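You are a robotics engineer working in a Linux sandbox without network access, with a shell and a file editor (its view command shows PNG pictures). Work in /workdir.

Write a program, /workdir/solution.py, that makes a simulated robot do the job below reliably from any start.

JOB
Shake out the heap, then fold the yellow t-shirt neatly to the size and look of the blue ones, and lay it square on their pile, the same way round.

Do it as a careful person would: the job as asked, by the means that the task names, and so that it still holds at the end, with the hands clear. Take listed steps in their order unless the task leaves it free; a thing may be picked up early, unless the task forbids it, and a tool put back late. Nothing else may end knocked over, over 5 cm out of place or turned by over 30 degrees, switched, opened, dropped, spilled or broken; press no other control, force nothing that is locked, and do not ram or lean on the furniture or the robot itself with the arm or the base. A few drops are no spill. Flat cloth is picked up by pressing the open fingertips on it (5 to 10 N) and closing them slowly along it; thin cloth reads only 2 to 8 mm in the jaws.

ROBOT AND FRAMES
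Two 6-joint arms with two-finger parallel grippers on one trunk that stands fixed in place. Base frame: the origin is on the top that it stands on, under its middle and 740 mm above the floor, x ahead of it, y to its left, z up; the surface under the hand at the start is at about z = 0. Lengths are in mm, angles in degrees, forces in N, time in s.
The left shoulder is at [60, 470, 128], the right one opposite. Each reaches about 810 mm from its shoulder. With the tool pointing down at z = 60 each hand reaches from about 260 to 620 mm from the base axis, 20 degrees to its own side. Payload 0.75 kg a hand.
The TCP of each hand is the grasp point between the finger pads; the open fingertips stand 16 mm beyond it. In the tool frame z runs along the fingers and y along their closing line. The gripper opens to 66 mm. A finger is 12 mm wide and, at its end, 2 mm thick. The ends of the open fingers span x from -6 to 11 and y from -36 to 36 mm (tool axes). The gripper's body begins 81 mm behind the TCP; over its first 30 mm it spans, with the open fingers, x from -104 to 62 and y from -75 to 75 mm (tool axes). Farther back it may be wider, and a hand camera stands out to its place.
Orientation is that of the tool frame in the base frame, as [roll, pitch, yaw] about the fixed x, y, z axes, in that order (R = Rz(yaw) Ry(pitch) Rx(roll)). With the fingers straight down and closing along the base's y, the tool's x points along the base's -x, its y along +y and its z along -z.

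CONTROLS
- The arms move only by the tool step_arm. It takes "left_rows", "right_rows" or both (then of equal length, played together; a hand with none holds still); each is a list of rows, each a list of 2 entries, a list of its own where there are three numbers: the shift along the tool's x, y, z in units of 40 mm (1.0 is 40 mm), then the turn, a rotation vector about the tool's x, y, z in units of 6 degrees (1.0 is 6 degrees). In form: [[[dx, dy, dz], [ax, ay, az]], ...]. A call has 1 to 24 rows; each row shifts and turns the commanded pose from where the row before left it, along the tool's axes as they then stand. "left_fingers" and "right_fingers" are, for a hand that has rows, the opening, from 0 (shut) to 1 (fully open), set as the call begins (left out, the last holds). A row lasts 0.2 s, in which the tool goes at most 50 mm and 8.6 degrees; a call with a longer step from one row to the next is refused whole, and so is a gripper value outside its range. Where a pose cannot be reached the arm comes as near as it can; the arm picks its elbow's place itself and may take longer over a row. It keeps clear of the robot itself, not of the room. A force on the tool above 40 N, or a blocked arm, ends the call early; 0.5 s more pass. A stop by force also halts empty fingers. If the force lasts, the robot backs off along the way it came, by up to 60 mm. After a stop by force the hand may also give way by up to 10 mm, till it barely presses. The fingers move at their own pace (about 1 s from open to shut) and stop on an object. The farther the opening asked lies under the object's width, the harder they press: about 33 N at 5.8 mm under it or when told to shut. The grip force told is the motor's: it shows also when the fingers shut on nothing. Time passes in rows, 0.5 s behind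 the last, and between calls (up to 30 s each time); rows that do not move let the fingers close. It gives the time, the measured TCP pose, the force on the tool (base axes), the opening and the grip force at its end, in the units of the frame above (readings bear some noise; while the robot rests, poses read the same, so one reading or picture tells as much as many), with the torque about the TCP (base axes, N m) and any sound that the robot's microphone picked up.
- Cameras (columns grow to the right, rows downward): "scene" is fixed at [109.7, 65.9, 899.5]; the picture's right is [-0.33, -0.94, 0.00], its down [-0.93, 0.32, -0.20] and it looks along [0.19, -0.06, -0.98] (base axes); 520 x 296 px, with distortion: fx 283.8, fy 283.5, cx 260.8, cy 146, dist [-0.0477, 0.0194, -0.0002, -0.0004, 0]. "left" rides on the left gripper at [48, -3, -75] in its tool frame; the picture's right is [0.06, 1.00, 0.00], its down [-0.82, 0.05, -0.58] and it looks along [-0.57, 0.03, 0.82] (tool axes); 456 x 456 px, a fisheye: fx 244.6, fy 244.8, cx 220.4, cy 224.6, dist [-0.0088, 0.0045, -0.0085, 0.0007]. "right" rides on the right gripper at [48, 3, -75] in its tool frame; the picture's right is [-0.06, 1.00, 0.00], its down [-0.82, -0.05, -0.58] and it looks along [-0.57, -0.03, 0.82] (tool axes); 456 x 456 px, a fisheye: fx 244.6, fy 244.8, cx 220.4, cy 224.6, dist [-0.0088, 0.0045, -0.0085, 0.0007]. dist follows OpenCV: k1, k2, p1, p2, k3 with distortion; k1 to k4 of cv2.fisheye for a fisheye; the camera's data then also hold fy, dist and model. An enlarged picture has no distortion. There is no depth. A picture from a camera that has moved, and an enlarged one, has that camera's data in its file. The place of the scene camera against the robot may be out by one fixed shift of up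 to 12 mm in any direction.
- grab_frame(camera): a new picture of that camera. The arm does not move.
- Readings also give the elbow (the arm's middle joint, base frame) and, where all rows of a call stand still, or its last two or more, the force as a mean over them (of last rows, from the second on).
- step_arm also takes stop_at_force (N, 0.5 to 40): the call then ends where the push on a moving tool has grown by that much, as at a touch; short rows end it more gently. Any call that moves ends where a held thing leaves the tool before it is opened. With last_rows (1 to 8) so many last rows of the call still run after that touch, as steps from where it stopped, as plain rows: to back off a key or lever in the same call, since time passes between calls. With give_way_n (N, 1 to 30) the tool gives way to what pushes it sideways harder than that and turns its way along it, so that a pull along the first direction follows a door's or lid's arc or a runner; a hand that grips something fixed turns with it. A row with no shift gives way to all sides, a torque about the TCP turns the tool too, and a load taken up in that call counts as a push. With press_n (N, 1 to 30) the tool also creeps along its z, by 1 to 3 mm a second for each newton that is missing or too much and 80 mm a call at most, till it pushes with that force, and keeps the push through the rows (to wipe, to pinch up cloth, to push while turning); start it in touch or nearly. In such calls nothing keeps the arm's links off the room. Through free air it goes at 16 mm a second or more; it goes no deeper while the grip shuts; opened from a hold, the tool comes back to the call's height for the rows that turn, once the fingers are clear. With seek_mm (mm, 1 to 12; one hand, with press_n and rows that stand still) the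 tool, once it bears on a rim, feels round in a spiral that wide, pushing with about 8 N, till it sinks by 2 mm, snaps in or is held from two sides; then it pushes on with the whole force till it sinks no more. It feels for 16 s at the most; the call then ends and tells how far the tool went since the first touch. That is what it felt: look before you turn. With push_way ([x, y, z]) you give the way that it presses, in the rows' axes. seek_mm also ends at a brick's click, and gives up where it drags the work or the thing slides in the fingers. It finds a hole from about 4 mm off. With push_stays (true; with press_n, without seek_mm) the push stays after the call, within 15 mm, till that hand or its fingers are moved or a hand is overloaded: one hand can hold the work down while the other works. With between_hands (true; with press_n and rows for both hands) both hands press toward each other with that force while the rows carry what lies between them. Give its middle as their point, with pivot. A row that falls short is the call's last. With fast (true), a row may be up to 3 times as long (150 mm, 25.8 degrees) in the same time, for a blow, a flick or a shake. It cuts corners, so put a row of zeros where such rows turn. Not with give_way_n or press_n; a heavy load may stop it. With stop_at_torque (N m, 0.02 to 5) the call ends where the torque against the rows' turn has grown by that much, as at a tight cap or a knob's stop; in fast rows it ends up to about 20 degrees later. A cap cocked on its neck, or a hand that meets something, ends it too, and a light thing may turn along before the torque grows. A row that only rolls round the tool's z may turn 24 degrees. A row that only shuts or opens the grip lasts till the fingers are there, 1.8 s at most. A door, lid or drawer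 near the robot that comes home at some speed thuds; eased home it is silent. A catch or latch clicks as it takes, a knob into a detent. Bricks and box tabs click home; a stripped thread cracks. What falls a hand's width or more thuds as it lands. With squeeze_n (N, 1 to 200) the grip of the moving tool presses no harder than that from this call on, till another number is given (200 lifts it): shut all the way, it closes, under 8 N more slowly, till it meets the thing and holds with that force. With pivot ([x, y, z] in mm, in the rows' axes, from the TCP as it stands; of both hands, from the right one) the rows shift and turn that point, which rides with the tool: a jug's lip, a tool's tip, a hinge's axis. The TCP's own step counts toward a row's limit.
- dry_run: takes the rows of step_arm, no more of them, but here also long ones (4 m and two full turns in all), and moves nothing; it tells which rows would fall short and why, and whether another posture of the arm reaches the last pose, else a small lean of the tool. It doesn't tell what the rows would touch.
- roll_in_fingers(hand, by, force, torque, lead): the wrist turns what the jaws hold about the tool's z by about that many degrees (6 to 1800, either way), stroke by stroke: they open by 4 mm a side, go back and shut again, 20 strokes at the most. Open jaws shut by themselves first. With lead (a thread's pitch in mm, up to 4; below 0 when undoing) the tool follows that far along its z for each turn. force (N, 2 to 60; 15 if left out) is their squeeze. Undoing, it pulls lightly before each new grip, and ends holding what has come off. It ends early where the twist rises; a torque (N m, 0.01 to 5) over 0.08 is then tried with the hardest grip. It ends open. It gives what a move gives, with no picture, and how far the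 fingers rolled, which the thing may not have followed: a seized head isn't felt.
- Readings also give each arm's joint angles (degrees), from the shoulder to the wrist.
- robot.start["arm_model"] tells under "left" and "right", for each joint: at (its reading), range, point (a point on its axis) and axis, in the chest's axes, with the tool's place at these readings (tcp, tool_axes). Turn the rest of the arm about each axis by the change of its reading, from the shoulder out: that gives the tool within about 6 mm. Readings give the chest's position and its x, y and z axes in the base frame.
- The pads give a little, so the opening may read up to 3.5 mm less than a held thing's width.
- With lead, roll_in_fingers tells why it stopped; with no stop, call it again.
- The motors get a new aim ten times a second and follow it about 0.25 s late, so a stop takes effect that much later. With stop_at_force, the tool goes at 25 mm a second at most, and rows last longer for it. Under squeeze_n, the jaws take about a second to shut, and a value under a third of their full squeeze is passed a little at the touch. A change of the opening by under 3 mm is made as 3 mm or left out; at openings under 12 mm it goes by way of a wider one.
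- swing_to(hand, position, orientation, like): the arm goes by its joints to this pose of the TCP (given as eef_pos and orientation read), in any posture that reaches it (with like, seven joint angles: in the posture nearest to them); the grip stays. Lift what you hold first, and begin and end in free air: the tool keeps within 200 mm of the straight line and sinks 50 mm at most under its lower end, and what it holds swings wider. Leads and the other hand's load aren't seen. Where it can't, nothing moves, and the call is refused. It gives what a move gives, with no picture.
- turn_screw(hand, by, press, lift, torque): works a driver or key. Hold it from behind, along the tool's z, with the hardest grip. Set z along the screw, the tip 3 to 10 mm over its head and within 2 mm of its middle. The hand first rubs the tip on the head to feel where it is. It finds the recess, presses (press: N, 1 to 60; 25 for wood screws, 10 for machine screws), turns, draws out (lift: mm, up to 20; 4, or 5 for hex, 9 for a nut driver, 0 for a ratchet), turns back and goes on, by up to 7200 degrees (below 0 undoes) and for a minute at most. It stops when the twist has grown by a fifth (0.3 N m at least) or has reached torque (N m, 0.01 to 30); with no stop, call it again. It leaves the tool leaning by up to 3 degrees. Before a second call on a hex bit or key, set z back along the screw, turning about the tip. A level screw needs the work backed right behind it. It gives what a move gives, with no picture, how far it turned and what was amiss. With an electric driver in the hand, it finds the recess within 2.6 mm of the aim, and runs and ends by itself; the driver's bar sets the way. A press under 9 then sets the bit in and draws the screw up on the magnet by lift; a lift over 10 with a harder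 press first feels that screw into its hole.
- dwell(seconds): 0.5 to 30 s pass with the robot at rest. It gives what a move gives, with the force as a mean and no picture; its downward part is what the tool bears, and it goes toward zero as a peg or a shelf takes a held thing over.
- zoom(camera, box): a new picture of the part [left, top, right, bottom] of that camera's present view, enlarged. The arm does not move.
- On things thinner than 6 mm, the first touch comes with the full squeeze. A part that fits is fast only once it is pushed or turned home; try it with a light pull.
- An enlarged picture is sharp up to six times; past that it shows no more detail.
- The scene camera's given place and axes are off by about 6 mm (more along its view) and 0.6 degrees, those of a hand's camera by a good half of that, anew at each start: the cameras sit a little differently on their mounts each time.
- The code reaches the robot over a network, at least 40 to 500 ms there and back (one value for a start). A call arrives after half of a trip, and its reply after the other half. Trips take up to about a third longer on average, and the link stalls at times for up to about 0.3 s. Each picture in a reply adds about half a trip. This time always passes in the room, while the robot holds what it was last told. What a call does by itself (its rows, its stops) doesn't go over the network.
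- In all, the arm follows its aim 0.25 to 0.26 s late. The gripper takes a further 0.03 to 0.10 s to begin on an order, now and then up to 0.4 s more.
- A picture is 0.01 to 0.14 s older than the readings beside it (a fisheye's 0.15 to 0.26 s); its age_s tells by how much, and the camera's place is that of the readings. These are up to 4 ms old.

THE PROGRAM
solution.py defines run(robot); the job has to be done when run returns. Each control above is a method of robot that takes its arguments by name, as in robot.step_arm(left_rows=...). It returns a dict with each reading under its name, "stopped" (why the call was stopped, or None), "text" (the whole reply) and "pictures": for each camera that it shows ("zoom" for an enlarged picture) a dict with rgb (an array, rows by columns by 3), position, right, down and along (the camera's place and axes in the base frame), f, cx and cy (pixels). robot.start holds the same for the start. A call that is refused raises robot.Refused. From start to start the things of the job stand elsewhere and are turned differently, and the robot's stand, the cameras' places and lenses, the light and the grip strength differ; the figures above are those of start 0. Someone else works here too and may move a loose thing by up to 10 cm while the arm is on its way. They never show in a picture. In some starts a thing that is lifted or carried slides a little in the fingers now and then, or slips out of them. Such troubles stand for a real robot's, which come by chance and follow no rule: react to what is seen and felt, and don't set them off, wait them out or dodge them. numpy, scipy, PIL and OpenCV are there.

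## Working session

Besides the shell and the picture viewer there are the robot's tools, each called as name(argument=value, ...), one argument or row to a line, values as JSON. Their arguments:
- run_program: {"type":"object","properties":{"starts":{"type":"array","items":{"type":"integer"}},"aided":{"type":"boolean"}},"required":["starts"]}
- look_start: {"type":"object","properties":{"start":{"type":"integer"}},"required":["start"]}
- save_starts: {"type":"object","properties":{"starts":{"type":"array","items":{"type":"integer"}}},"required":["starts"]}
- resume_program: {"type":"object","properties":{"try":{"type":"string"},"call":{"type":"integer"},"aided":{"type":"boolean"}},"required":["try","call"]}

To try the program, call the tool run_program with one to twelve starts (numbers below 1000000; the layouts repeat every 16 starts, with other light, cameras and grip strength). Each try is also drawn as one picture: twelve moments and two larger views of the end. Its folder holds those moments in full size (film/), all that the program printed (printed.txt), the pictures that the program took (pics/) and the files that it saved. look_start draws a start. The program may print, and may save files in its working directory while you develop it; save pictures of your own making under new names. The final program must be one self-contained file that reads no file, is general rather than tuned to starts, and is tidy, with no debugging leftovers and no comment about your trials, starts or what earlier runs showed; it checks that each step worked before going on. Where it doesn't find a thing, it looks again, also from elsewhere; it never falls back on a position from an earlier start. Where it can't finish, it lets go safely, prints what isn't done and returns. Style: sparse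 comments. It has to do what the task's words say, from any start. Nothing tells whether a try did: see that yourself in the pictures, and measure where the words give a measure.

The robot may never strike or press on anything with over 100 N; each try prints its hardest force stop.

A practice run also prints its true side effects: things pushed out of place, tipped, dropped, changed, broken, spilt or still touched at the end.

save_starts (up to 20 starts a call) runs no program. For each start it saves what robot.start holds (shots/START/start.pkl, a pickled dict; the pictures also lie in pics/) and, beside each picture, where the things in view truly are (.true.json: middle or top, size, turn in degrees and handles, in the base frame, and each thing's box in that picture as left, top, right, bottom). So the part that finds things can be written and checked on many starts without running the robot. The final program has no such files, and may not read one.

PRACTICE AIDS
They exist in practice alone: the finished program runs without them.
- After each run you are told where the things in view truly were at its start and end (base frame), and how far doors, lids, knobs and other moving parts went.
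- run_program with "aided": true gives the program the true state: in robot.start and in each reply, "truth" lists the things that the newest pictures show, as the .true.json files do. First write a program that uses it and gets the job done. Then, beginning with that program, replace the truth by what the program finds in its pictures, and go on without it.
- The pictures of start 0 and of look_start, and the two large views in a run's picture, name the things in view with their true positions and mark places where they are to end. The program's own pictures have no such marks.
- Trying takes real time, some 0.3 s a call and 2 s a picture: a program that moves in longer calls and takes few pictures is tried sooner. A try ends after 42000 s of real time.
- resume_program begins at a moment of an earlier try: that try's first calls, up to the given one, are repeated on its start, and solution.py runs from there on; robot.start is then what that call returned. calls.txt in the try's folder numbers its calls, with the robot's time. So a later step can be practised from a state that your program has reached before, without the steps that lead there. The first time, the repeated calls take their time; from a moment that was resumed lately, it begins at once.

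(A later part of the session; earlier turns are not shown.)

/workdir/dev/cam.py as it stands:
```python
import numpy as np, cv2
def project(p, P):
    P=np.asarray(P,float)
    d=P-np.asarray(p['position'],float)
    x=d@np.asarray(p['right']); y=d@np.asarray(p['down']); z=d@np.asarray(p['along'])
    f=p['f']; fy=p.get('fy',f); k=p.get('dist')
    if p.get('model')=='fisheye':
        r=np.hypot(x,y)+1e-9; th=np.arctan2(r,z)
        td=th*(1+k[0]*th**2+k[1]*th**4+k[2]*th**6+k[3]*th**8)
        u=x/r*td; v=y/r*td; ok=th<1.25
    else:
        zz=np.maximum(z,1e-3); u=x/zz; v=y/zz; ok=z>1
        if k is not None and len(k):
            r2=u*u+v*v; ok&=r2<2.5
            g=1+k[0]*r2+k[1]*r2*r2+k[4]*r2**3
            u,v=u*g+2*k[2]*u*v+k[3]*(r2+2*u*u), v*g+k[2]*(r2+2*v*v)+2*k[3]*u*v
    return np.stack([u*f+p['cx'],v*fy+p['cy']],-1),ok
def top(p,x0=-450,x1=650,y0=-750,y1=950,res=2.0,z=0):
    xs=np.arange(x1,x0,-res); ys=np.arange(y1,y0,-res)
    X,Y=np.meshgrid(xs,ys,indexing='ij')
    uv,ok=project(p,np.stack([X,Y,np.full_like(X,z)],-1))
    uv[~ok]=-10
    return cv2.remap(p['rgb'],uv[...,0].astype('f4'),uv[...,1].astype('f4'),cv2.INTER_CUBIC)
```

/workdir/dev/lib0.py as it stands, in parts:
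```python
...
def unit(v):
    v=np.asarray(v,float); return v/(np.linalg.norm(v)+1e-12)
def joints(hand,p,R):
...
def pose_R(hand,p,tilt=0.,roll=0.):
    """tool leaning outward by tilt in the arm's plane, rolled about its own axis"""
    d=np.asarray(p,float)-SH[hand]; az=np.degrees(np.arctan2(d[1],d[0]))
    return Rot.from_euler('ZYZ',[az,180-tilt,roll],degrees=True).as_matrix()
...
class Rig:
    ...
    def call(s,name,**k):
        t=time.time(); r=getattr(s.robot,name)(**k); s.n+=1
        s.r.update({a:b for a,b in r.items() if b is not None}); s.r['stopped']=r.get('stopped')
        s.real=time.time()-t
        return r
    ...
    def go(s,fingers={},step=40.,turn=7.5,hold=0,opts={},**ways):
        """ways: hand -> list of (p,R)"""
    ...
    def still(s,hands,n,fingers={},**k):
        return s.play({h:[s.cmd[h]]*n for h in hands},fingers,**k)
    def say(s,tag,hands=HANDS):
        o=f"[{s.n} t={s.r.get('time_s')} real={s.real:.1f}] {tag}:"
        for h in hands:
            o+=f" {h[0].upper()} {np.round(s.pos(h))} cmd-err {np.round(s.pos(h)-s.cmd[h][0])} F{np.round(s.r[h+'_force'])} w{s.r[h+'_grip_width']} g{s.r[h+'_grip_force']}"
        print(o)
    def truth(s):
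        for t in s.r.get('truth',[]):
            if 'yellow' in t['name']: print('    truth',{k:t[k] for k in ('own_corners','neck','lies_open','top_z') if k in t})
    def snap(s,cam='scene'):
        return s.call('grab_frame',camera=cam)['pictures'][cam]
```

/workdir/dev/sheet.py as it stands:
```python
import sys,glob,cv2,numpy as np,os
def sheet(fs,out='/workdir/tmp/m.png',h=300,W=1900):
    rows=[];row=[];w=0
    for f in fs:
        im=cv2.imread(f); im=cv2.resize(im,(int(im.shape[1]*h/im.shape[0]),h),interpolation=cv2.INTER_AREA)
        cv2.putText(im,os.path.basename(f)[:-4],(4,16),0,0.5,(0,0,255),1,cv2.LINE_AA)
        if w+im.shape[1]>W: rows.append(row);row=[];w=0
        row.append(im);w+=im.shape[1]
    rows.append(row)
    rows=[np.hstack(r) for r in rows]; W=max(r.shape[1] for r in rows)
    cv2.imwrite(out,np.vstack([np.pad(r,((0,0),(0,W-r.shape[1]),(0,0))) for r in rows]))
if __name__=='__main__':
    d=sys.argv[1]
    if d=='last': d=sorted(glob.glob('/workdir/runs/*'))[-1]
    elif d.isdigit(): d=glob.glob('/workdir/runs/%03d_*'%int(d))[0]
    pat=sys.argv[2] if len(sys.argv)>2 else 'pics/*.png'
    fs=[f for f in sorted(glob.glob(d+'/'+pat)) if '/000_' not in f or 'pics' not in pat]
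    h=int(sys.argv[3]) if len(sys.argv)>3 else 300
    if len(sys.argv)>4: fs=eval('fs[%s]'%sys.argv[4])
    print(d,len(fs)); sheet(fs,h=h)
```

View /workdir/tmp/m.png

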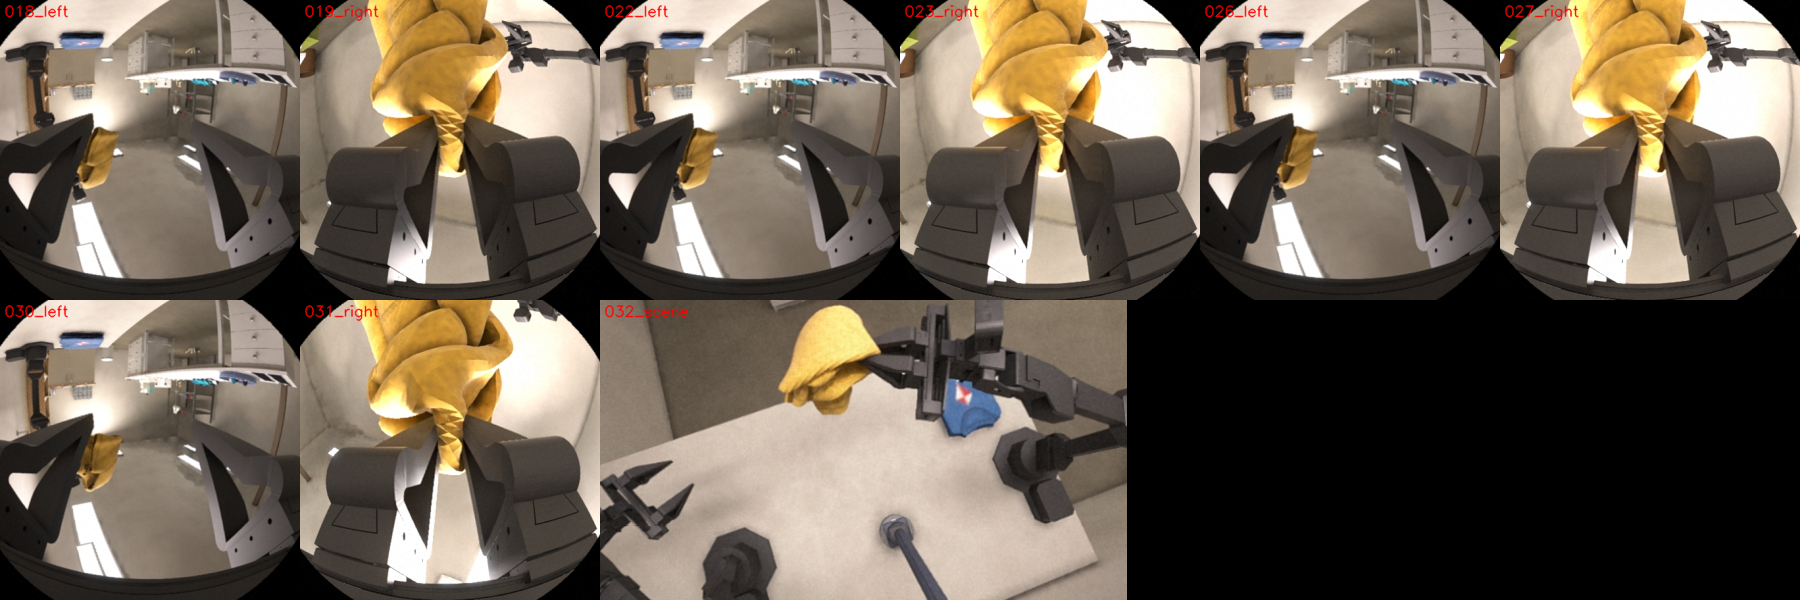

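```bash
cd /workdir; cat > dev/e3.py <<'EOF'
import os
def aim_R(p,target):
    z=unit(np.asarray(target,float)-p); y=unit(np.cross([0,0,1.],z)); return np.column_stack([np.cross(y,z),y,z])
def zoom_xy(g,pic,x0,x1,y0,y1):
    P=np.array([[x,y,0] for x in (x0,x1) for y in (y0,y1)],float)
    uv,_=project(pic,P); a=uv.min(0); b=uv.max(0)
    box=[max(0,int(a[0])),max(0,int(a[1])),min(520,int(b[0])),min(296,int(b[1]))]
    return g.call('zoom',camera='scene',box=box)['pictures']['zoom']
def run(robot):
    sid=int(os.getcwd().split('start')[-1].split('_')[0])
    print('wall',time.time()%10000)
    g=Rig(robot); sc=robot.start['pictures']['scene']
    t=[t for t in robot.start['truth'] if 'yellow' in t['name']][0]
    c=np.array(t['centre'][:2]); pts=np.array(t['own_corners']+[t['neck']])[:,:2]
    order=np.argsort(-np.linalg.norm(pts-c,axis=1))
    k=order[sid%3]; q=pts[k]; q=q+unit(c-q)*15
    print('pick',k,q)
    h='left'; o='right'
    po=np.array([280,-400,330.]); 
    p=np.array([*q,130.]); tilt=0 if joints(h,[*q,16],pose_R(h,p))['D']<590 else 20
    R=pose_R(h,p,tilt)
    op=[1,.6][sid%2]
    g.go(**{h:[(p,R),([*q,40],R)],o:(po,aim_R(po,[280,0,280]))},fingers={h:op}); g.say('above')
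    g.still([h],5,press_n=6); g.say('press',[h])
    g.snap(h)
    g.still([h],5,{h:0},press_n=6); g.say('closed',[h])
    g.snap(h)
    p=np.array([280,0,600.])
    g.go(**{h:[([*q,120],R),(p,pose_R(h,p,80))]},step=48); g.say('up',[h]); g.truth()
    g.snap(o)
    p1=np.array([280,-120,450.]); p2=np.array([300,380,40.])
    g.go(**{h:[(p1,pose_R(h,p1,70)),([290,100,200],pose_R(h,[290,100,0],40)),(p2,pose_R(h,p2,10))]},step=48); g.say('laid',[h]); g.truth()
    zoom_xy(g,sc,100,450,-180,400)
    print('wall',time.time()%10000)
EOF
cat dev/cam.py dev/lib0.py dev/e3.py > solution.py
```

```text
(no output)
```

run_program(
  starts=[0,1,2,3,4,5,6,7,8,9,10,11],
  aided=true,
)

```text
start 0: the program ran to its end; ended at 19 s after 9 calls; force stops 0; side effects: none; picture: runs/006_start0/film.png
truly, at the start (base frame, mm): yellow t-shirt middle [224.0, 17.0, 32.0], its own corners (two of the hem, then the upper outer ends) [[220.0, 96.0, 1.0], [228.0, 24.0, 1.0], [126.0, -32.0, 1.0], [301.0, 72.0, 1.0]], the middle of its top edge [202.0, -67.0, 5.0], 21% lying open; folded blue t-shirt middle [310.0, -349.0, 31.0], turned 93.0 degrees; folded blue t-shirt middle [298.0, -355.0, 10.0], turned 91.0 degrees
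truly, at the end (base frame, mm): yellow t-shirt middle [221.0, 16.0, 29.0], its own corners (two of the hem, then the upper outer ends) [[220.0, 96.0, 2.0], [225.0, 23.0, 1.0], [128.0, -33.0, 1.0], [301.0, 72.0, 1.0]], the middle of its top edge [200.0, -70.0, 5.0], 21% lying open; folded blue t-shirt middle [310.0, -349.0, 31.0], turned 93.0 degrees; folded blue t-shirt middle [298.0, -355.0, 10.0], turned 91.0 degrees
wall 7347.434098243713
pick 2 [139.41640786 -25.29179607]
[1 t=4.4 real=7.3] above: L [143. -27.  43.] cmd-err [ 3. -2.  3.] F[ 0. -0.  2.] w66.1 g0.1 R [ 277. -402.  328.] cmd-err [-3. -2. -2.] F[-3.  3. -2.] w66.1 g0.0
[2 t=6.1 real=25.3] press: L [143. -27.  28.] cmd-err [0. 0. 0.] F[-1. -2.  3.] w66.1 g0.0
[4 t=9.7 real=56.9] closed: L [142. -28.  16.] cmd-err [0. 0. 0.] F[0. 2. 9.] w0.0 g26.0
[6 t=13.4 real=28.7] up: L [280.  -4. 589.] cmd-err [ -0.  -4. -11.] F[-3.  6. -9.] w0.0 g25.7
    truth {'own_corners': [[220.0, 96.0, 2.0], [225.0, 23.0, 1.0], [128.0, -33.0, 1.0], [301.0, 72.0, 1.0]], 'neck': [200.0, -70.0, 5.0], 'lies_open': 0.21, 'top_z': 101.0}
[8 t=18.2 real=3.2] laid: L [298. 378.  39.] cmd-err [-2. -2. -1.] F[-0. -0.  2.] w0.0 g25.5
    truth {'own_corners': [[220.0, 96.0, 2.0], [225.0, 23.0, 1.0], [128.0, -33.0, 1.0], [301.0, 72.0, 1.0]], 'neck': [200.0, -70.0, 5.0], 'lies_open': 0.21, 'top_z': 101.0}
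wall 7477.973187685013

start 1: the program ran to its end; ended at 16 s after 9 calls; force stops 0; side effects: small tee is still touched; picture: runs/006_start1/film.png
truly, at the start (base frame, mm): yellow t-shirt middle [252.0, -30.0, 35.0], its own corners (two of the hem, then the upper outer ends) [[208.0, -23.0, 1.0], [258.0, -3.0, 2.0], [368.0, -21.0, 1.0], [212.0, -88.0, 1.0]], the middle of its top edge [282.0, -31.0, 56.0], 18% lying open; folded blue t-shirt middle [339.0, -425.0, 31.0], turned 81.0 degrees; folded blue t-shirt middle [329.0, -422.0, 10.0], turned 79.0 degrees
truly, at the end (base frame, mm): yellow t-shirt middle [289.0, 288.0, 24.0], its own corners (two of the hem, then the upper outer ends) [[243.0, 168.0, 2.0], [284.0, 161.0, 9.0], [330.0, 191.0, 8.0], [293.0, 235.0, 62.0]], the middle of its top edge [297.0, 326.0, 5.0], 20% lying open; folded blue t-shirt middle [339.0, -425.0, 31.0], turned 81.0 degrees; folded blue t-shirt middle [329.0, -422.0, 10.0], turned 79.0 degrees
wall 7359.885978937149
pick 3 [220.51599434 -75.65180821]
[1 t=4.4 real=19.6] above: L [223. -76.  38.] cmd-err [ 3. -1. -2.] F[  4. -10.   3.] w40.0 g0.6 R [ 278. -399.  328.] cmd-err [-2.  1. -2.] F[-3.  3. -2.] w66.0 g0.1
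[2 t=5.9 real=35.7] press: L [223. -78.  33.] cmd-err [0. 0. 0.] F[ 2. -8.  6.] w40.0 g0.1
[4 t=8.4 real=74.8] closed: L [224. -78.  32.] cmd-err [0. 0. 0.] F[ 0. -4.  8.] w6.3 g18.8
[6 t=11.7 real=85.0] up: L [280.   0. 590.] cmd-err [  0.   0. -10.] F[-4.  7. -9.] w5.1 g33.6
    truth {'own_corners': [[253.0, -34.0, 328.0], [288.0, -58.0, 328.0], [328.0, -83.0, 379.0], [237.0, -82.0, 460.0]], 'neck': [338.0, -25.0, 518.0], 'lies_open': 0.11, 'top_z': 612.0}
[8 t=16.1 real=108.1] laid: L [300. 378.  39.] cmd-err [-0. -2. -1.] F[ 1. -1.  4.] w4.7 g32.9
    truth {'own_corners': [[243.0, 167.0, 2.0], [285.0, 160.0, 9.0], [330.0, 191.0, 8.0], [293.0, 235.0, 62.0]], 'neck': [297.0, 325.0, 5.0], 'lies_open': 0.2, 'top_z': 81.0}
wall 7692.923087120056

start 2: the program ran to its end; ended at 18 s after 9 calls; force stops 0; side effects: small tee is still touched; picture: runs/006_start2/film.png
truly, at the start (base frame, mm): yellow t-shirt middle [274.0, -33.0, 32.0], its own corners (two of the hem, then the upper outer ends) [[270.0, 46.0, 1.0], [278.0, -26.0, 1.0], [176.0, -82.0, 1.0], [351.0, 22.0, 1.0]], the middle of its top edge [252.0, -117.0, 5.0], 21% lying open; folded blue t-shirt middle [305.0, -359.0, 31.0], turned 115.0 degrees; folded blue t-shirt middle [298.0, -365.0, 10.0], turned 112.0 degrees
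truly, at the end (base frame, mm): yellow t-shirt middle [282.0, 259.0, 17.0], its own corners (two of the hem, then the upper outer ends) [[332.0, 82.0, 2.0], [189.0, 170.0, 8.0], [267.0, 298.0, 56.0], [235.0, 164.0, 27.0]], the middle of its top edge [298.0, 376.0, 15.0], 29% lying open; folded blue t-shirt middle [305.0, -359.0, 31.0], turned 115.0 degrees; folded blue t-shirt middle [298.0, -365.0, 10.0], turned 112.0 degrees
wall 7346.867663145065
pick 4 [ 255.80039088 -102.48941665]
[1 t=4.4 real=12.5] above: L [ 259. -103.   47.] cmd-err [ 3. -1.  7.] F[-0. -2.  4.] w66.0 g0.0 R [ 277. -400.  328.] cmd-err [-3.  0. -2.] F[-4.  3. -2.] w66.0 g0.2
[2 t=5.9 real=33.8] press: L [ 260. -106.   32.] cmd-err [0. 0. 0.] F[-2.  9.  3.] w66.0 g0.0
[4 t=9.4 real=89.4] closed: L [ 263. -115.   24.] cmd-err [0. 0. 0.] F[-3. 10.  8.] w7.3 g12.9
[6 t=12.9 real=85.1] up: L [280.  -5. 585.] cmd-err [ -0.  -5. -15.] F[-3.  7. -9.] w6.3 g10.7
    truth {'own_corners': [[329.0, 27.0, 179.0], [196.0, -1.0, 321.0], [263.0, -82.0, 507.0], [241.0, -64.0, 335.0]], 'neck': [284.0, -25.0, 576.0], 'lies_open': 0.1, 'top_z': 593.0}
[8 t=17.9 real=125.3] laid: L [299. 376.  37.] cmd-err [-1. -4. -3.] F[ 0. -1.  4.] w5.2 g19.9
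    truth {'own_corners': [[332.0, 82.0, 2.0], [189.0, 170.0, 8.0], [267.0, 298.0, 56.0], [235.0, 164.0, 27.0]], 'neck': [298.0, 376.0, 15.0], 'lies_open': 0.29, 'top_z': 65.0}
wall 7702.282714366913

start 3: the program ran to its end; ended at 22 s after 9 calls; force stops 0; side effects: small tee is still touched; picture: runs/006_start3/film.png
truly, at the start (base frame, mm): yellow t-shirt middle [224.0, 17.0, 32.0], its own corners (two of the hem, then the upper outer ends) [[220.0, 96.0, 1.0], [228.0, 24.0, 1.0], [126.0, -32.0, 1.0], [301.0, 72.0, 1.0]], the middle of its top edge [202.0, -67.0, 5.0], 21% lying open; folded blue t-shirt middle [325.0, -299.0, 31.0], turned 111.0 degrees; folded blue t-shirt middle [317.0, -307.0, 10.0], turned 108.0 degrees
truly, at the end (base frame, mm): yellow t-shirt middle [310.0, 170.0, 15.0], its own corners (two of the hem, then the upper outer ends) [[243.0, -14.0, 2.0], [277.0, 111.0, 25.0], [293.0, 355.0, 45.0], [384.0, -28.0, 15.0]], the middle of its top edge [244.0, 171.0, 11.0], 38% lying open; folded blue t-shirt middle [325.0, -299.0, 31.0], turned 111.0 degrees; folded blue t-shirt middle [317.0, -307.0, 10.0], turned 108.0 degrees
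wall 7347.437956809998
pick 2 [139.41640786 -25.29179607]
[1 t=4.4 real=7.4] above: L [143. -28.  42.] cmd-err [ 3. -3.  2.] F[ 0. -2.  2.] w40.1 g0.1 R [ 277. -400.  327.] cmd-err [-3. -0. -3.] F[-2.  3. -1.] w65.9 g0.1
[2 t=6.1 real=23.0] press: L [143. -28.  27.] cmd-err [0. 0. 0.] F[-0. -1.  3.] w40.1 g0.2
[4 t=12.8 real=129.1] closed: L [143. -30.  21.] cmd-err [0. 0. 0.] F[-0. -2.  8.] w4.0 g7.8
[6 t=17.0 real=95.8] up: L [283.  -6. 591.] cmd-err [ 3. -6. -9.] F[-2.  5. -6.] w3.2 g6.1
    truth {'own_corners': [[261.0, -6.0, 150.0], [282.0, -70.0, 307.0], [264.0, -24.0, 593.0], [361.0, -41.0, 163.0]], 'neck': [252.0, -49.0, 371.0], 'lies_open': 0.09, 'top_z': 614.0}
[8 t=21.7 real=87.6] laid: L [299. 379.  45.] cmd-err [-1. -1.  5.] F[ 1. -2.  2.] w3.0 g5.7
    truth {'own_corners': [[243.0, -14.0, 2.0], [277.0, 111.0, 25.0], [294.0, 355.0, 46.0], [384.0, -29.0, 15.0]], 'neck': [244.0, 171.0, 11.0], 'lies_open': 0.38, 'top_z': 53.0}
wall 7706.81924200058

start 4: the program ran to its end; ended at 20 s after 9 calls; force stops 0; side effects: small tee is still touched; picture: runs/006_start4/film.png
truly, at the start (base frame, mm): yellow t-shirt middle [202.0, 20.0, 35.0], its own corners (two of the hem, then the upper outer ends) [[158.0, 27.0, 1.0], [208.0, 47.0, 2.0], [318.0, 29.0, 1.0], [162.0, -38.0, 1.0]], the middle of its top edge [232.0, 19.0, 56.0], 18% lying open; folded blue t-shirt middle [308.0, -346.0, 31.0], turned 117.0 degrees; folded blue t-shirt middle [302.0, -351.0, 10.0], turned 114.0 degrees
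truly, at the end (base frame, mm): yellow t-shirt middle [271.0, 328.0, 24.0], its own corners (two of the hem, then the upper outer ends) [[263.0, 188.0, 14.0], [261.0, 204.0, 5.0], [310.0, 230.0, 3.0], [296.0, 358.0, 16.0]], the middle of its top edge [319.0, 355.0, 1.0], 20% lying open; folded blue t-shirt middle [308.0, -346.0, 31.0], turned 117.0 degrees; folded blue t-shirt middle [302.0, -351.0, 10.0], turned 114.0 degrees
wall 7358.865929365158
pick 3 [170.51599434 -25.65180821]
[1 t=4.5 real=15.8] above: L [174. -26.  44.] cmd-err [ 3. -0.  4.] F[ 0. -1.  2.] w65.9 g0.1 R [ 277. -401.  328.] cmd-err [-3. -1. -2.] F[-3.  2. -1.] w65.9 g0.0
[2 t=6.3 real=32.8] press: L [174. -27.  29.] cmd-err [0. 0. 0.] F[ 1. -1.  3.] w65.9 g0.1
[4 t=10.0 real=94.6] closed: L [177. -29.  22.] cmd-err [0. 0. 0.] F[1. 0. 8.] w11.0 g23.7
[6 t=14.0 real=134.7] up: L [280.  -6. 588.] cmd-err [ -0.  -6. -12.] F[ -4.   5. -10.] w9.9 g22.7
    truth {'own_corners': [[278.0, -93.0, 384.0], [282.0, -61.0, 337.0], [362.0, -76.0, 413.0], [275.0, -39.0, 588.0]], 'neck': [346.0, -40.0, 530.0], 'lies_open': 0.1, 'top_z': 642.0}
[8 t=19.0 real=122.1] laid: L [298. 378.  40.] cmd-err [-2. -2.  0.] F[-0. -2.  3.] w9.4 g22.2
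    truth {'own_corners': [[264.0, 188.0, 15.0], [261.0, 204.0, 6.0], [311.0, 230.0, 3.0], [297.0, 358.0, 17.0]], 'neck': [319.0, 354.0, 1.0], 'lies_open': 0.2, 'top_z': 87.0}
wall 7790.265169143677

start 5: the program ran to its end; ended at 19 s after 9 calls; force stops 0; side effects: small tee is still touched; picture: runs/006_start5/film.png
truly, at the start (base frame, mm): yellow t-shirt middle [202.0, 20.0, 35.0], its own corners (two of the hem, then the upper outer ends) [[158.0, 27.0, 1.0], [208.0, 47.0, 2.0], [318.0, 29.0, 1.0], [162.0, -38.0, 1.0]], the middle of its top edge [232.0, 19.0, 56.0], 18% lying open; folded blue t-shirt middle [330.0, -344.0, 31.0], turned 85.0 degrees; folded blue t-shirt middle [320.0, -343.0, 10.0], turned 83.0 degrees
truly, at the end (base frame, mm): yellow t-shirt middle [297.0, 304.0, 26.0], its own corners (two of the hem, then the upper outer ends) [[256.0, 199.0, 7.0], [292.0, 215.0, 5.0], [330.0, 230.0, 6.0], [289.0, 205.0, 29.0]], the middle of its top edge [311.0, 352.0, 1.0], 18% lying open; folded blue t-shirt middle [330.0, -344.0, 31.0], turned 85.0 degrees; folded blue t-shirt middle [320.0, -343.0, 10.0], turned 83.0 degrees
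wall 7346.725272655487
pick 0 [172.8137046   24.64327427]
[1 t=4.5 real=12.9] above: L [176.  24.  47.] cmd-err [ 4. -1.  7.] F[0. 0. 4.] w39.9 g0.1 R [ 277. -401.  328.] cmd-err [-3. -1. -2.] F[-2.  3. -1.] w66.0 g0.0
[2 t=6.2 real=37.2] press: L [177.  24.  41.] cmd-err [0. 0. 0.] F[1. 0. 5.] w39.9 g0.1
[4 t=9.8 real=81.9] closed: L [177.  24.  31.] cmd-err [0. 0. 0.] F[ 1. -1.  8.] w7.6 g14.9
[6 t=13.5 real=74.9] up: L [280.  -4. 588.] cmd-err [ -0.  -4. -12.] F[-3.  7. -9.] w7.3 g14.1
    truth {'own_corners': [[283.0, -58.0, 353.0], [294.0, -69.0, 390.0], [344.0, -59.0, 431.0], [279.0, -128.0, 483.0]], 'neck': [344.0, -9.0, 556.0], 'lies_open': 0.11, 'top_z': 624.0}
[8 t=18.5 real=100.7] laid: L [299. 376.  38.] cmd-err [-1. -4. -2.] F[ 1. -2.  4.] w7.3 g14.3
    truth {'own_corners': [[256.0, 199.0, 7.0], [292.0, 215.0, 5.0], [330.0, 230.0, 7.0], [289.0, 205.0, 29.0]], 'neck': [311.0, 352.0, 1.0], 'lies_open': 0.18, 'top_z': 73.0}
wall 7682.364922046661

start 6: the program ran to its end; ended at 19 s after 9 calls; force stops 0; side effects: small tee is still touched; picture: runs/006_start6/film.png
truly, at the start (base frame, mm): yellow t-shirt middle [228.0, 20.0, 35.0], its own corners (two of the hem, then the upper outer ends) [[272.0, 13.0, 1.0], [222.0, -7.0, 2.0], [112.0, 10.0, 1.0], [268.0, 78.0, 1.0]], the middle of its top edge [198.0, 21.0, 56.0], 18% lying open; folded blue t-shirt middle [305.0, -332.0, 31.0], turned 66.0 degrees; folded blue t-shirt middle [296.0, -337.0, 10.0], turned 64.0 degrees
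truly, at the end (base frame, mm): yellow t-shirt middle [315.0, 163.0, 17.0], its own corners (two of the hem, then the upper outer ends) [[311.0, -54.0, 3.0], [275.0, 131.0, 2.0], [300.0, 368.0, 20.0], [344.0, 63.0, 1.0]], the middle of its top edge [332.0, 266.0, 5.0], 34% lying open; folded blue t-shirt middle [305.0, -332.0, 31.0], turned 66.0 degrees; folded blue t-shirt middle [296.0, -337.0, 10.0], turned 64.0 degrees
wall 7359.60062289238
pick 2 [126.94457153  11.28832513]
[1 t=4.4 real=8.2] above: L [129.   8.  46.] cmd-err [ 2. -3.  6.] F[ 1. -1.  3.] w66.0 g0.1 R [ 276. -401.  328.] cmd-err [-4. -1. -2.] F[-4.  3. -2.] w66.0 g0.0
[2 t=6.1 real=23.6] press: L [128.   8.  30.] cmd-err [0. 0. 0.] F[ 0. -2.  2.] w66.0 g0.1
[4 t=9.7 real=59.9] closed: L [129.   6.  21.] cmd-err [0. 0. 0.] F[-0. -2.  8.] w3.6 g33.1
[6 t=13.7 real=66.9] up: L [282.  -5. 587.] cmd-err [  2.  -5. -13.] F[-1.  3. -2.] w3.4 g33.3
    truth {'own_corners': [[313.0, -63.0, 125.0], [287.0, 32.0, 281.0], [282.0, -20.0, 579.0], [344.0, 4.0, 169.0]], 'neck': [281.0, 44.0, 403.0], 'lies_open': 0.1, 'top_z': 598.0}
[8 t=18.4 real=94.3] laid: L [302. 377.  36.] cmd-err [ 2. -3. -4.] F[ 0. -2.  2.] w3.3 g33.4
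    truth {'own_corners': [[311.0, -54.0, 3.0], [275.0, 131.0, 2.0], [301.0, 368.0, 20.0], [344.0, 63.0, 1.0]], 'neck': [332.0, 266.0, 5.0], 'lies_open': 0.34, 'top_z': 46.0}
wall 7625.62299489975

start 7: the program ran to its end; ended at 18 s after 9 calls; force stops 0; side effects: small tee is still touched; picture: runs/006_start7/film.png
truly, at the start (base frame, mm): yellow t-shirt middle [256.0, -27.0, 32.0], its own corners (two of the hem, then the upper outer ends) [[260.0, -106.0, 1.0], [252.0, -34.0, 1.0], [354.0, 22.0, 1.0], [179.0, -82.0, 1.0]], the middle of its top edge [278.0, 57.0, 5.0], 21% lying open; folded blue t-shirt middle [304.0, -425.0, 31.0], turned 100.0 degrees; folded blue t-shirt middle [293.0, -437.0, 10.0], turned 98.0 degrees
truly, at the end (base frame, mm): yellow t-shirt middle [292.0, 205.0, 16.0], its own corners (two of the hem, then the upper outer ends) [[197.0, 166.0, 4.0], [333.0, 8.0, 2.0], [273.0, 12.0, 1.0], [283.0, 311.0, 21.0]], the middle of its top edge [267.0, 237.0, 4.0], 36% lying open; folded blue t-shirt middle [304.0, -425.0, 31.0], turned 100.0 degrees; folded blue t-shirt middle [293.0, -437.0, 10.0], turned 98.0 degrees
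wall 7347.635212182999
pick 3 [191.20600207 -73.28142709]
[1 t=4.4 real=9.1] above: L [194. -74.  45.] cmd-err [ 3. -0.  5.] F[ 0. -1.  2.] w40.1 g0.0 R [ 278. -400.  328.] cmd-err [-2.  0. -2.] F[-3.  2. -2.] w66.0 g0.1
[2 t=6.1 real=23.3] press: L [195. -74.  30.] cmd-err [0. 0. 0.] F[ 0. -1.  2.] w40.1 g0.1
[4 t=9.3 real=53.6] closed: L [195. -76.  22.] cmd-err [0. 0. 0.] F[0. 5. 8.] w3.1 g28.3
[6 t=13.0 real=58.0] up: L [278.  -6. 588.] cmd-err [ -2.  -6. -12.] F[ -4.   7. -10.] w3.1 g28.6
    truth {'own_corners': [[233.0, -27.0, 353.0], [349.0, -13.0, 187.0], [303.0, -44.0, 191.0], [288.0, -47.0, 524.0]], 'neck': [258.0, 39.0, 390.0], 'lies_open': 0.11, 'top_z': 606.0}
[8 t=17.7 real=87.0] laid: L [302. 375.  40.] cmd-err [ 2. -5. -0.] F[-0. -1.  3.] w3.1 g28.0
    truth {'own_corners': [[198.0, 165.0, 4.0], [333.0, 7.0, 2.0], [273.0, 11.0, 1.0], [283.0, 310.0, 21.0]], 'neck': [267.0, 236.0, 4.0], 'lies_open': 0.36, 'top_z': 45.0}
wall 7593.046546220779

start 8: the program ran to its end; ended at 17 s after 9 calls; force stops 0; side effects: small tee is still touched; picture: runs/006_start8/film.png
truly, at the start (base frame, mm): yellow t-shirt middle [252.0, 20.0, 35.0], its own corners (two of the hem, then the upper outer ends) [[208.0, 27.0, 1.0], [258.0, 47.0, 2.0], [368.0, 29.0, 1.0], [212.0, -38.0, 1.0]], the middle of its top edge [282.0, 19.0, 56.0], 18% lying open; folded blue t-shirt middle [268.0, -294.0, 31.0], turned 123.0 degrees; folded blue t-shirt middle [263.0, -299.0, 10.0], turned 120.0 degrees
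truly, at the end (base frame, mm): yellow t-shirt middle [304.0, 340.0, 22.0], its own corners (two of the hem, then the upper outer ends) [[273.0, 294.0, 29.0], [244.0, 255.0, 2.0], [336.0, 267.0, 7.0], [318.0, 223.0, 3.0]], the middle of its top edge [312.0, 385.0, 1.0], 21% lying open; folded blue t-shirt middle [268.0, -294.0, 31.0], turned 123.0 degrees; folded blue t-shirt middle [263.0, -299.0, 10.0], turned 120.0 degrees
wall 7346.724015951157
pick 0 [222.8137046   24.64327427]
[1 t=4.4 real=12.8] above: L [227.  24.  47.] cmd-err [ 4. -1.  7.] F[-1. -2.  4.] w66.0 g0.1 R [ 278. -400.  328.] cmd-err [-2. -0. -2.] F[-3.  3. -2.] w66.0 g0.1
[2 t=5.9 real=31.8] press: L [227.  23.  40.] cmd-err [0. 0. 0.] F[-0. -2.  5.] w66.0 g0.1
[4 t=8.8 real=74.2] closed: L [226.  23.  33.] cmd-err [0. 0. 0.] F[-2.  3.  7.] w11.7 g29.8
[6 t=12.2 real=97.7] up: L [279.  -6. 586.] cmd-err [ -1.  -6. -14.] F[ -4.   8. -11.] w11.1 g28.3
    truth {'own_corners': [[275.0, -70.0, 483.0], [308.0, -117.0, 434.0], [355.0, -43.0, 458.0], [274.0, -118.0, 516.0]], 'neck': [339.0, -15.0, 564.0], 'lies_open': 0.1, 'top_z': 645.0}
[8 t=16.7 real=134.8] laid: L [302. 375.  42.] cmd-err [ 2. -5.  2.] F[ 1. -2.  8.] w11.1 g27.9
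    truth {'own_corners': [[273.0, 294.0, 29.0], [244.0, 255.0, 2.0], [336.0, 267.0, 7.0], [318.0, 223.0, 3.0]], 'neck': [313.0, 385.0, 1.0], 'lies_open': 0.21, 'top_z': 74.0}
wall 7707.839731931686

start 9: the program ran to its end; ended at 18 s after 9 calls; force stops 0; side effects: small tee is still touched; picture: runs/006_start9/film.png
truly, at the start (base frame, mm): yellow t-shirt middle [252.0, -30.0, 35.0], its own corners (two of the hem, then the upper outer ends) [[208.0, -23.0, 1.0], [258.0, -3.0, 2.0], [368.0, -21.0, 1.0], [212.0, -88.0, 1.0]], the middle of its top edge [282.0, -31.0, 56.0], 18% lying open; folded blue t-shirt middle [307.0, -360.0, 31.0], turned 86.0 degrees; folded blue t-shirt middle [297.0, -359.0, 10.0], turned 84.0 degrees
truly, at the end (base frame, mm): yellow t-shirt middle [259.0, 151.0, 11.0], its own corners (two of the hem, then the upper outer ends) [[297.0, -17.0, 2.0], [220.0, 78.0, 18.0], [307.0, 379.0, 24.0], [240.0, -1.0, 1.0]], the middle of its top edge [325.0, 219.0, 2.0], 40% lying open; folded blue t-shirt middle [307.0, -360.0, 31.0], turned 86.0 degrees; folded blue t-shirt middle [297.0, -359.0, 10.0], turned 84.0 degrees
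wall 7357.5227155685425
pick 2 [353.04494434 -22.16030604]
[1 t=4.4 real=8.2] above: L [355. -21.  39.] cmd-err [ 2.  1. -1.] F[ 2. -2.  2.] w40.0 g0.1 R [ 278. -400.  329.] cmd-err [-2.  0. -1.] F[-2.  3. -1.] w66.1 g0.1
[2 t=6.1 real=22.9] press: L [356. -24.  30.] cmd-err [0. 0. 0.] F[ 2. -2.  3.] w40.0 g0.1
[4 t=9.1 real=54.6] closed: L [358. -25.  22.] cmd-err [0. 0. 0.] F[ 3. -4.  8.] w4.1 g26.8
[6 t=12.8 real=68.1] up: L [283.  -2. 589.] cmd-err [  3.  -2. -11.] F[ -3.   7. -11.] w4.0 g26.0
    truth {'own_corners': [[306.0, -2.0, 117.0], [263.0, -105.0, 283.0], [288.0, -15.0, 598.0], [216.0, -7.0, 159.0]], 'neck': [211.0, 52.0, 403.0], 'lies_open': 0.11, 'top_z': 613.0}
[8 t=17.5 real=94.7] laid: L [300. 375.  38.] cmd-err [-0. -5. -2.] F[-0. -1.  2.] w4.0 g26.0
    truth {'own_corners': [[297.0, -17.0, 2.0], [220.0, 78.0, 18.0], [308.0, 379.0, 24.0], [240.0, -2.0, 1.0]], 'neck': [325.0, 218.0, 2.0], 'lies_open': 0.4, 'top_z': 39.0}
wall 7619.305683135986

start 10: the program ran to its end; ended at 18 s after 9 calls; force stops 0; side effects: small tee is still touched; picture: runs/006_start10/film.png
truly, at the start (base frame, mm): yellow t-shirt middle [202.0, 20.0, 35.0], its own corners (two of the hem, then the upper outer ends) [[158.0, 27.0, 1.0], [208.0, 47.0, 2.0], [318.0, 29.0, 1.0], [162.0, -38.0, 1.0]], the middle of its top edge [232.0, 19.0, 56.0], 18% lying open; folded blue t-shirt middle [283.0, -318.0, 31.0], turned 118.0 degrees; folded blue t-shirt middle [276.0, -323.0, 10.0], turned 115.0 degrees
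truly, at the end (base frame, mm): yellow t-shirt middle [277.0, 346.0, 25.0], its own corners (two of the hem, then the upper outer ends) [[298.0, 223.0, 20.0], [283.0, 242.0, 2.0], [307.0, 281.0, 1.0], [300.0, 331.0, 24.0]], the middle of its top edge [293.0, 423.0, 4.0], 19% lying open; folded blue t-shirt middle [283.0, -318.0, 31.0], turned 118.0 degrees; folded blue t-shirt middle [276.0, -323.0, 10.0], turned 115.0 degrees
wall 7360.6306738853455
pick 3 [170.51599434 -25.65180821]
[1 t=4.4 real=17.2] above: L [173. -28.  45.] cmd-err [ 3. -2.  5.] F[ 1. -2.  3.] w66.0 g0.1 R [ 276. -401.  328.] cmd-err [-4. -1. -2.] F[-4.  3. -2.] w66.0 g0.1
[2 t=6.1 real=33.4] press: L [173. -27.  31.] cmd-err [0. 0. 0.] F[ 0. -1.  3.] w66.0 g0.1
[4 t=9.5 real=135.8] closed: L [178. -28.  26.] cmd-err [0. 0. 0.] F[-0.  2.  8.] w11.1 g29.3
[6 t=13.1 real=126.7] up: L [282.  -7. 586.] cmd-err [  2.  -7. -14.] F[ -3.   8. -10.] w10.4 g27.5
    truth {'own_corners': [[290.0, -112.0, 405.0], [300.0, -65.0, 347.0], [356.0, -41.0, 392.0], [281.0, -67.0, 554.0]], 'neck': [339.0, -18.0, 524.0], 'lies_open': 0.1, 'top_z': 626.0}
[8 t=17.9 real=113.2] laid: L [297. 378.  39.] cmd-err [-3. -2. -1.] F[ 0. -1.  3.] w10.0 g26.2
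    truth {'own_corners': [[297.0, 223.0, 19.0], [283.0, 242.0, 2.0], [307.0, 281.0, 1.0], [300.0, 331.0, 24.0]], 'neck': [293.0, 423.0, 3.0], 'lies_open': 0.19, 'top_z': 78.0}
wall 7814.0377769470215

start 11: the program ran to its end; ended at 20 s after 9 calls; force stops 0; side effects: small tee is still touched; picture: runs/006_start11/film.png
truly, at the start (base frame, mm): yellow t-shirt middle [252.0, -30.0, 35.0], its own corners (two of the hem, then the upper outer ends) [[208.0, -23.0, 1.0], [258.0, -3.0, 2.0], [368.0, -21.0, 1.0], [212.0, -88.0, 1.0]], the middle of its top edge [282.0, -31.0, 56.0], 18% lying open; folded blue t-shirt middle [316.0, -422.0, 31.0], turned 79.0 degrees; folded blue t-shirt middle [306.0, -420.0, 10.0], turned 76.0 degrees
truly, at the end (base frame, mm): yellow t-shirt middle [292.0, 292.0, 25.0], its own corners (two of the hem, then the upper outer ends) [[264.0, 178.0, 5.0], [282.0, 191.0, 18.0], [305.0, 211.0, 21.0], [332.0, 174.0, 4.0]], the middle of its top edge [315.0, 330.0, 2.0], 22% lying open; folded blue t-shirt middle [316.0, -422.0, 31.0], turned 79.0 degrees; folded blue t-shirt middle [306.0, -420.0, 10.0], turned 76.0 degrees
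wall 7358.84562587738
pick 0 [222.8137046  -25.35672573]
[1 t=4.5 real=16.6] above: L [226. -27.  47.] cmd-err [ 3. -1.  7.] F[ 1. -2.  4.] w40.0 g0.1 R [ 278. -399.  327.] cmd-err [-2.  1. -3.] F[-2.  4. -2.] w65.9 g0.1
[2 t=6.3 real=40.9] press: L [226. -28.  40.] cmd-err [0. 0. 0.] F[-0. -1.  4.] w40.0 g0.0
[4 t=10.2 real=97.0] closed: L [227. -28.  30.] cmd-err [0. 0. 0.] F[ 1. -1.  8.] w7.6 g13.0
[6 t=14.1 real=101.2] up: L [279.  -7. 587.] cmd-err [ -1.  -7. -13.] F[ -5.   8. -11.] w7.1 g12.1
    truth {'own_corners': [[267.0, -45.0, 345.0], [276.0, -62.0, 373.0], [311.0, -64.0, 419.0], [292.0, -134.0, 445.0]], 'neck': [350.0, -14.0, 536.0], 'lies_open': 0.13, 'top_z': 619.0}
[8 t=19.2 real=106.9] laid: L [298. 378.  41.] cmd-err [-2. -2.  1.] F[ 0. -2.  4.] w7.0 g11.7
    truth {'own_corners': [[264.0, 178.0, 5.0], [282.0, 191.0, 18.0], [305.0, 210.0, 21.0], [332.0, 173.0, 4.0]], 'neck': [316.0, 330.0, 2.0], 'lies_open': 0.22, 'top_z': 69.0}
wall 7753.10858297348
```

```bash
cd /workdir; ls runs; grep wall runs/*/printed.txt
```

```text
002_start1
003_start0
004_start0
005_start0
006_start0
006_start1
006_start10
006_start11
006_start2
006_start3
006_start4
006_start5
006_start6
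006_start7
006_start8
006_start9
runs/006_start0/printed.txt:wall 7347.434098243713
runs/006_start0/printed.txt:wall 7477.973187685013
runs/006_start1/printed.txt:wall 7359.885978937149
runs/006_start1/printed.txt:wall 7692.923087120056
runs/006_start10/printed.txt:wall 7360.6306738853455
runs/006_start10/printed.txt:wall 7814.0377769470215
runs/006_start11/printed.txt:wall 7358.84562587738
runs/006_start11/printed.txt:wall 7753.10858297348
runs/006_start2/printed.txt:wall 7346.867663145065
runs/006_start2/printed.txt:wall 7702.282714366913
runs/006_start3/printed.txt:wall 7347.437956809998
runs/006_start3/printed.txt:wall 7706.81924200058
runs/006_start4/printed.txt:wall 7358.865929365158
runs/006_start4/printed.txt:wall 7790.265169143677
runs/006_start5/printed.txt:wall 7346.725272655487
runs/006_start5/printed.txt:wall 7682.364922046661
runs/006_start6/printed.txt:wall 7359.60062289238
runs/006_start6/printed.txt:wall 7625.62299489975
runs/006_start7/printed.txt:wall 7347.635212182999
runs/006_start7/printed.txt:wall 7593.046546220779
runs/006_start8/printed.txt:wall 7346.724015951157
runs/006_start8/printed.txt:wall 7707.839731931686
runs/006_start9/printed.txt:wall 7357.5227155685425
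runs/006_start9/printed.txt:wall 7619.305683135986
```

```bash
cd /workdir; python3 -c "
import sys,glob; sys.path.insert(0,'dev')
from sheet import sheet
fs=[]
for s in (2,3,6,7,9,1): fs+=glob.glob(f'runs/006_start{s}/pics/*zoom.png')
sheet(fs,h=360)
fs=[]
for s in (2,3,6,7,9): fs+=sorted(glob.glob(f'runs/006_start{s}/pics/*.png'))[3:6]
sheet(fs,'tmp/m2.png',h=310)
"
```

```text
(no output)
```

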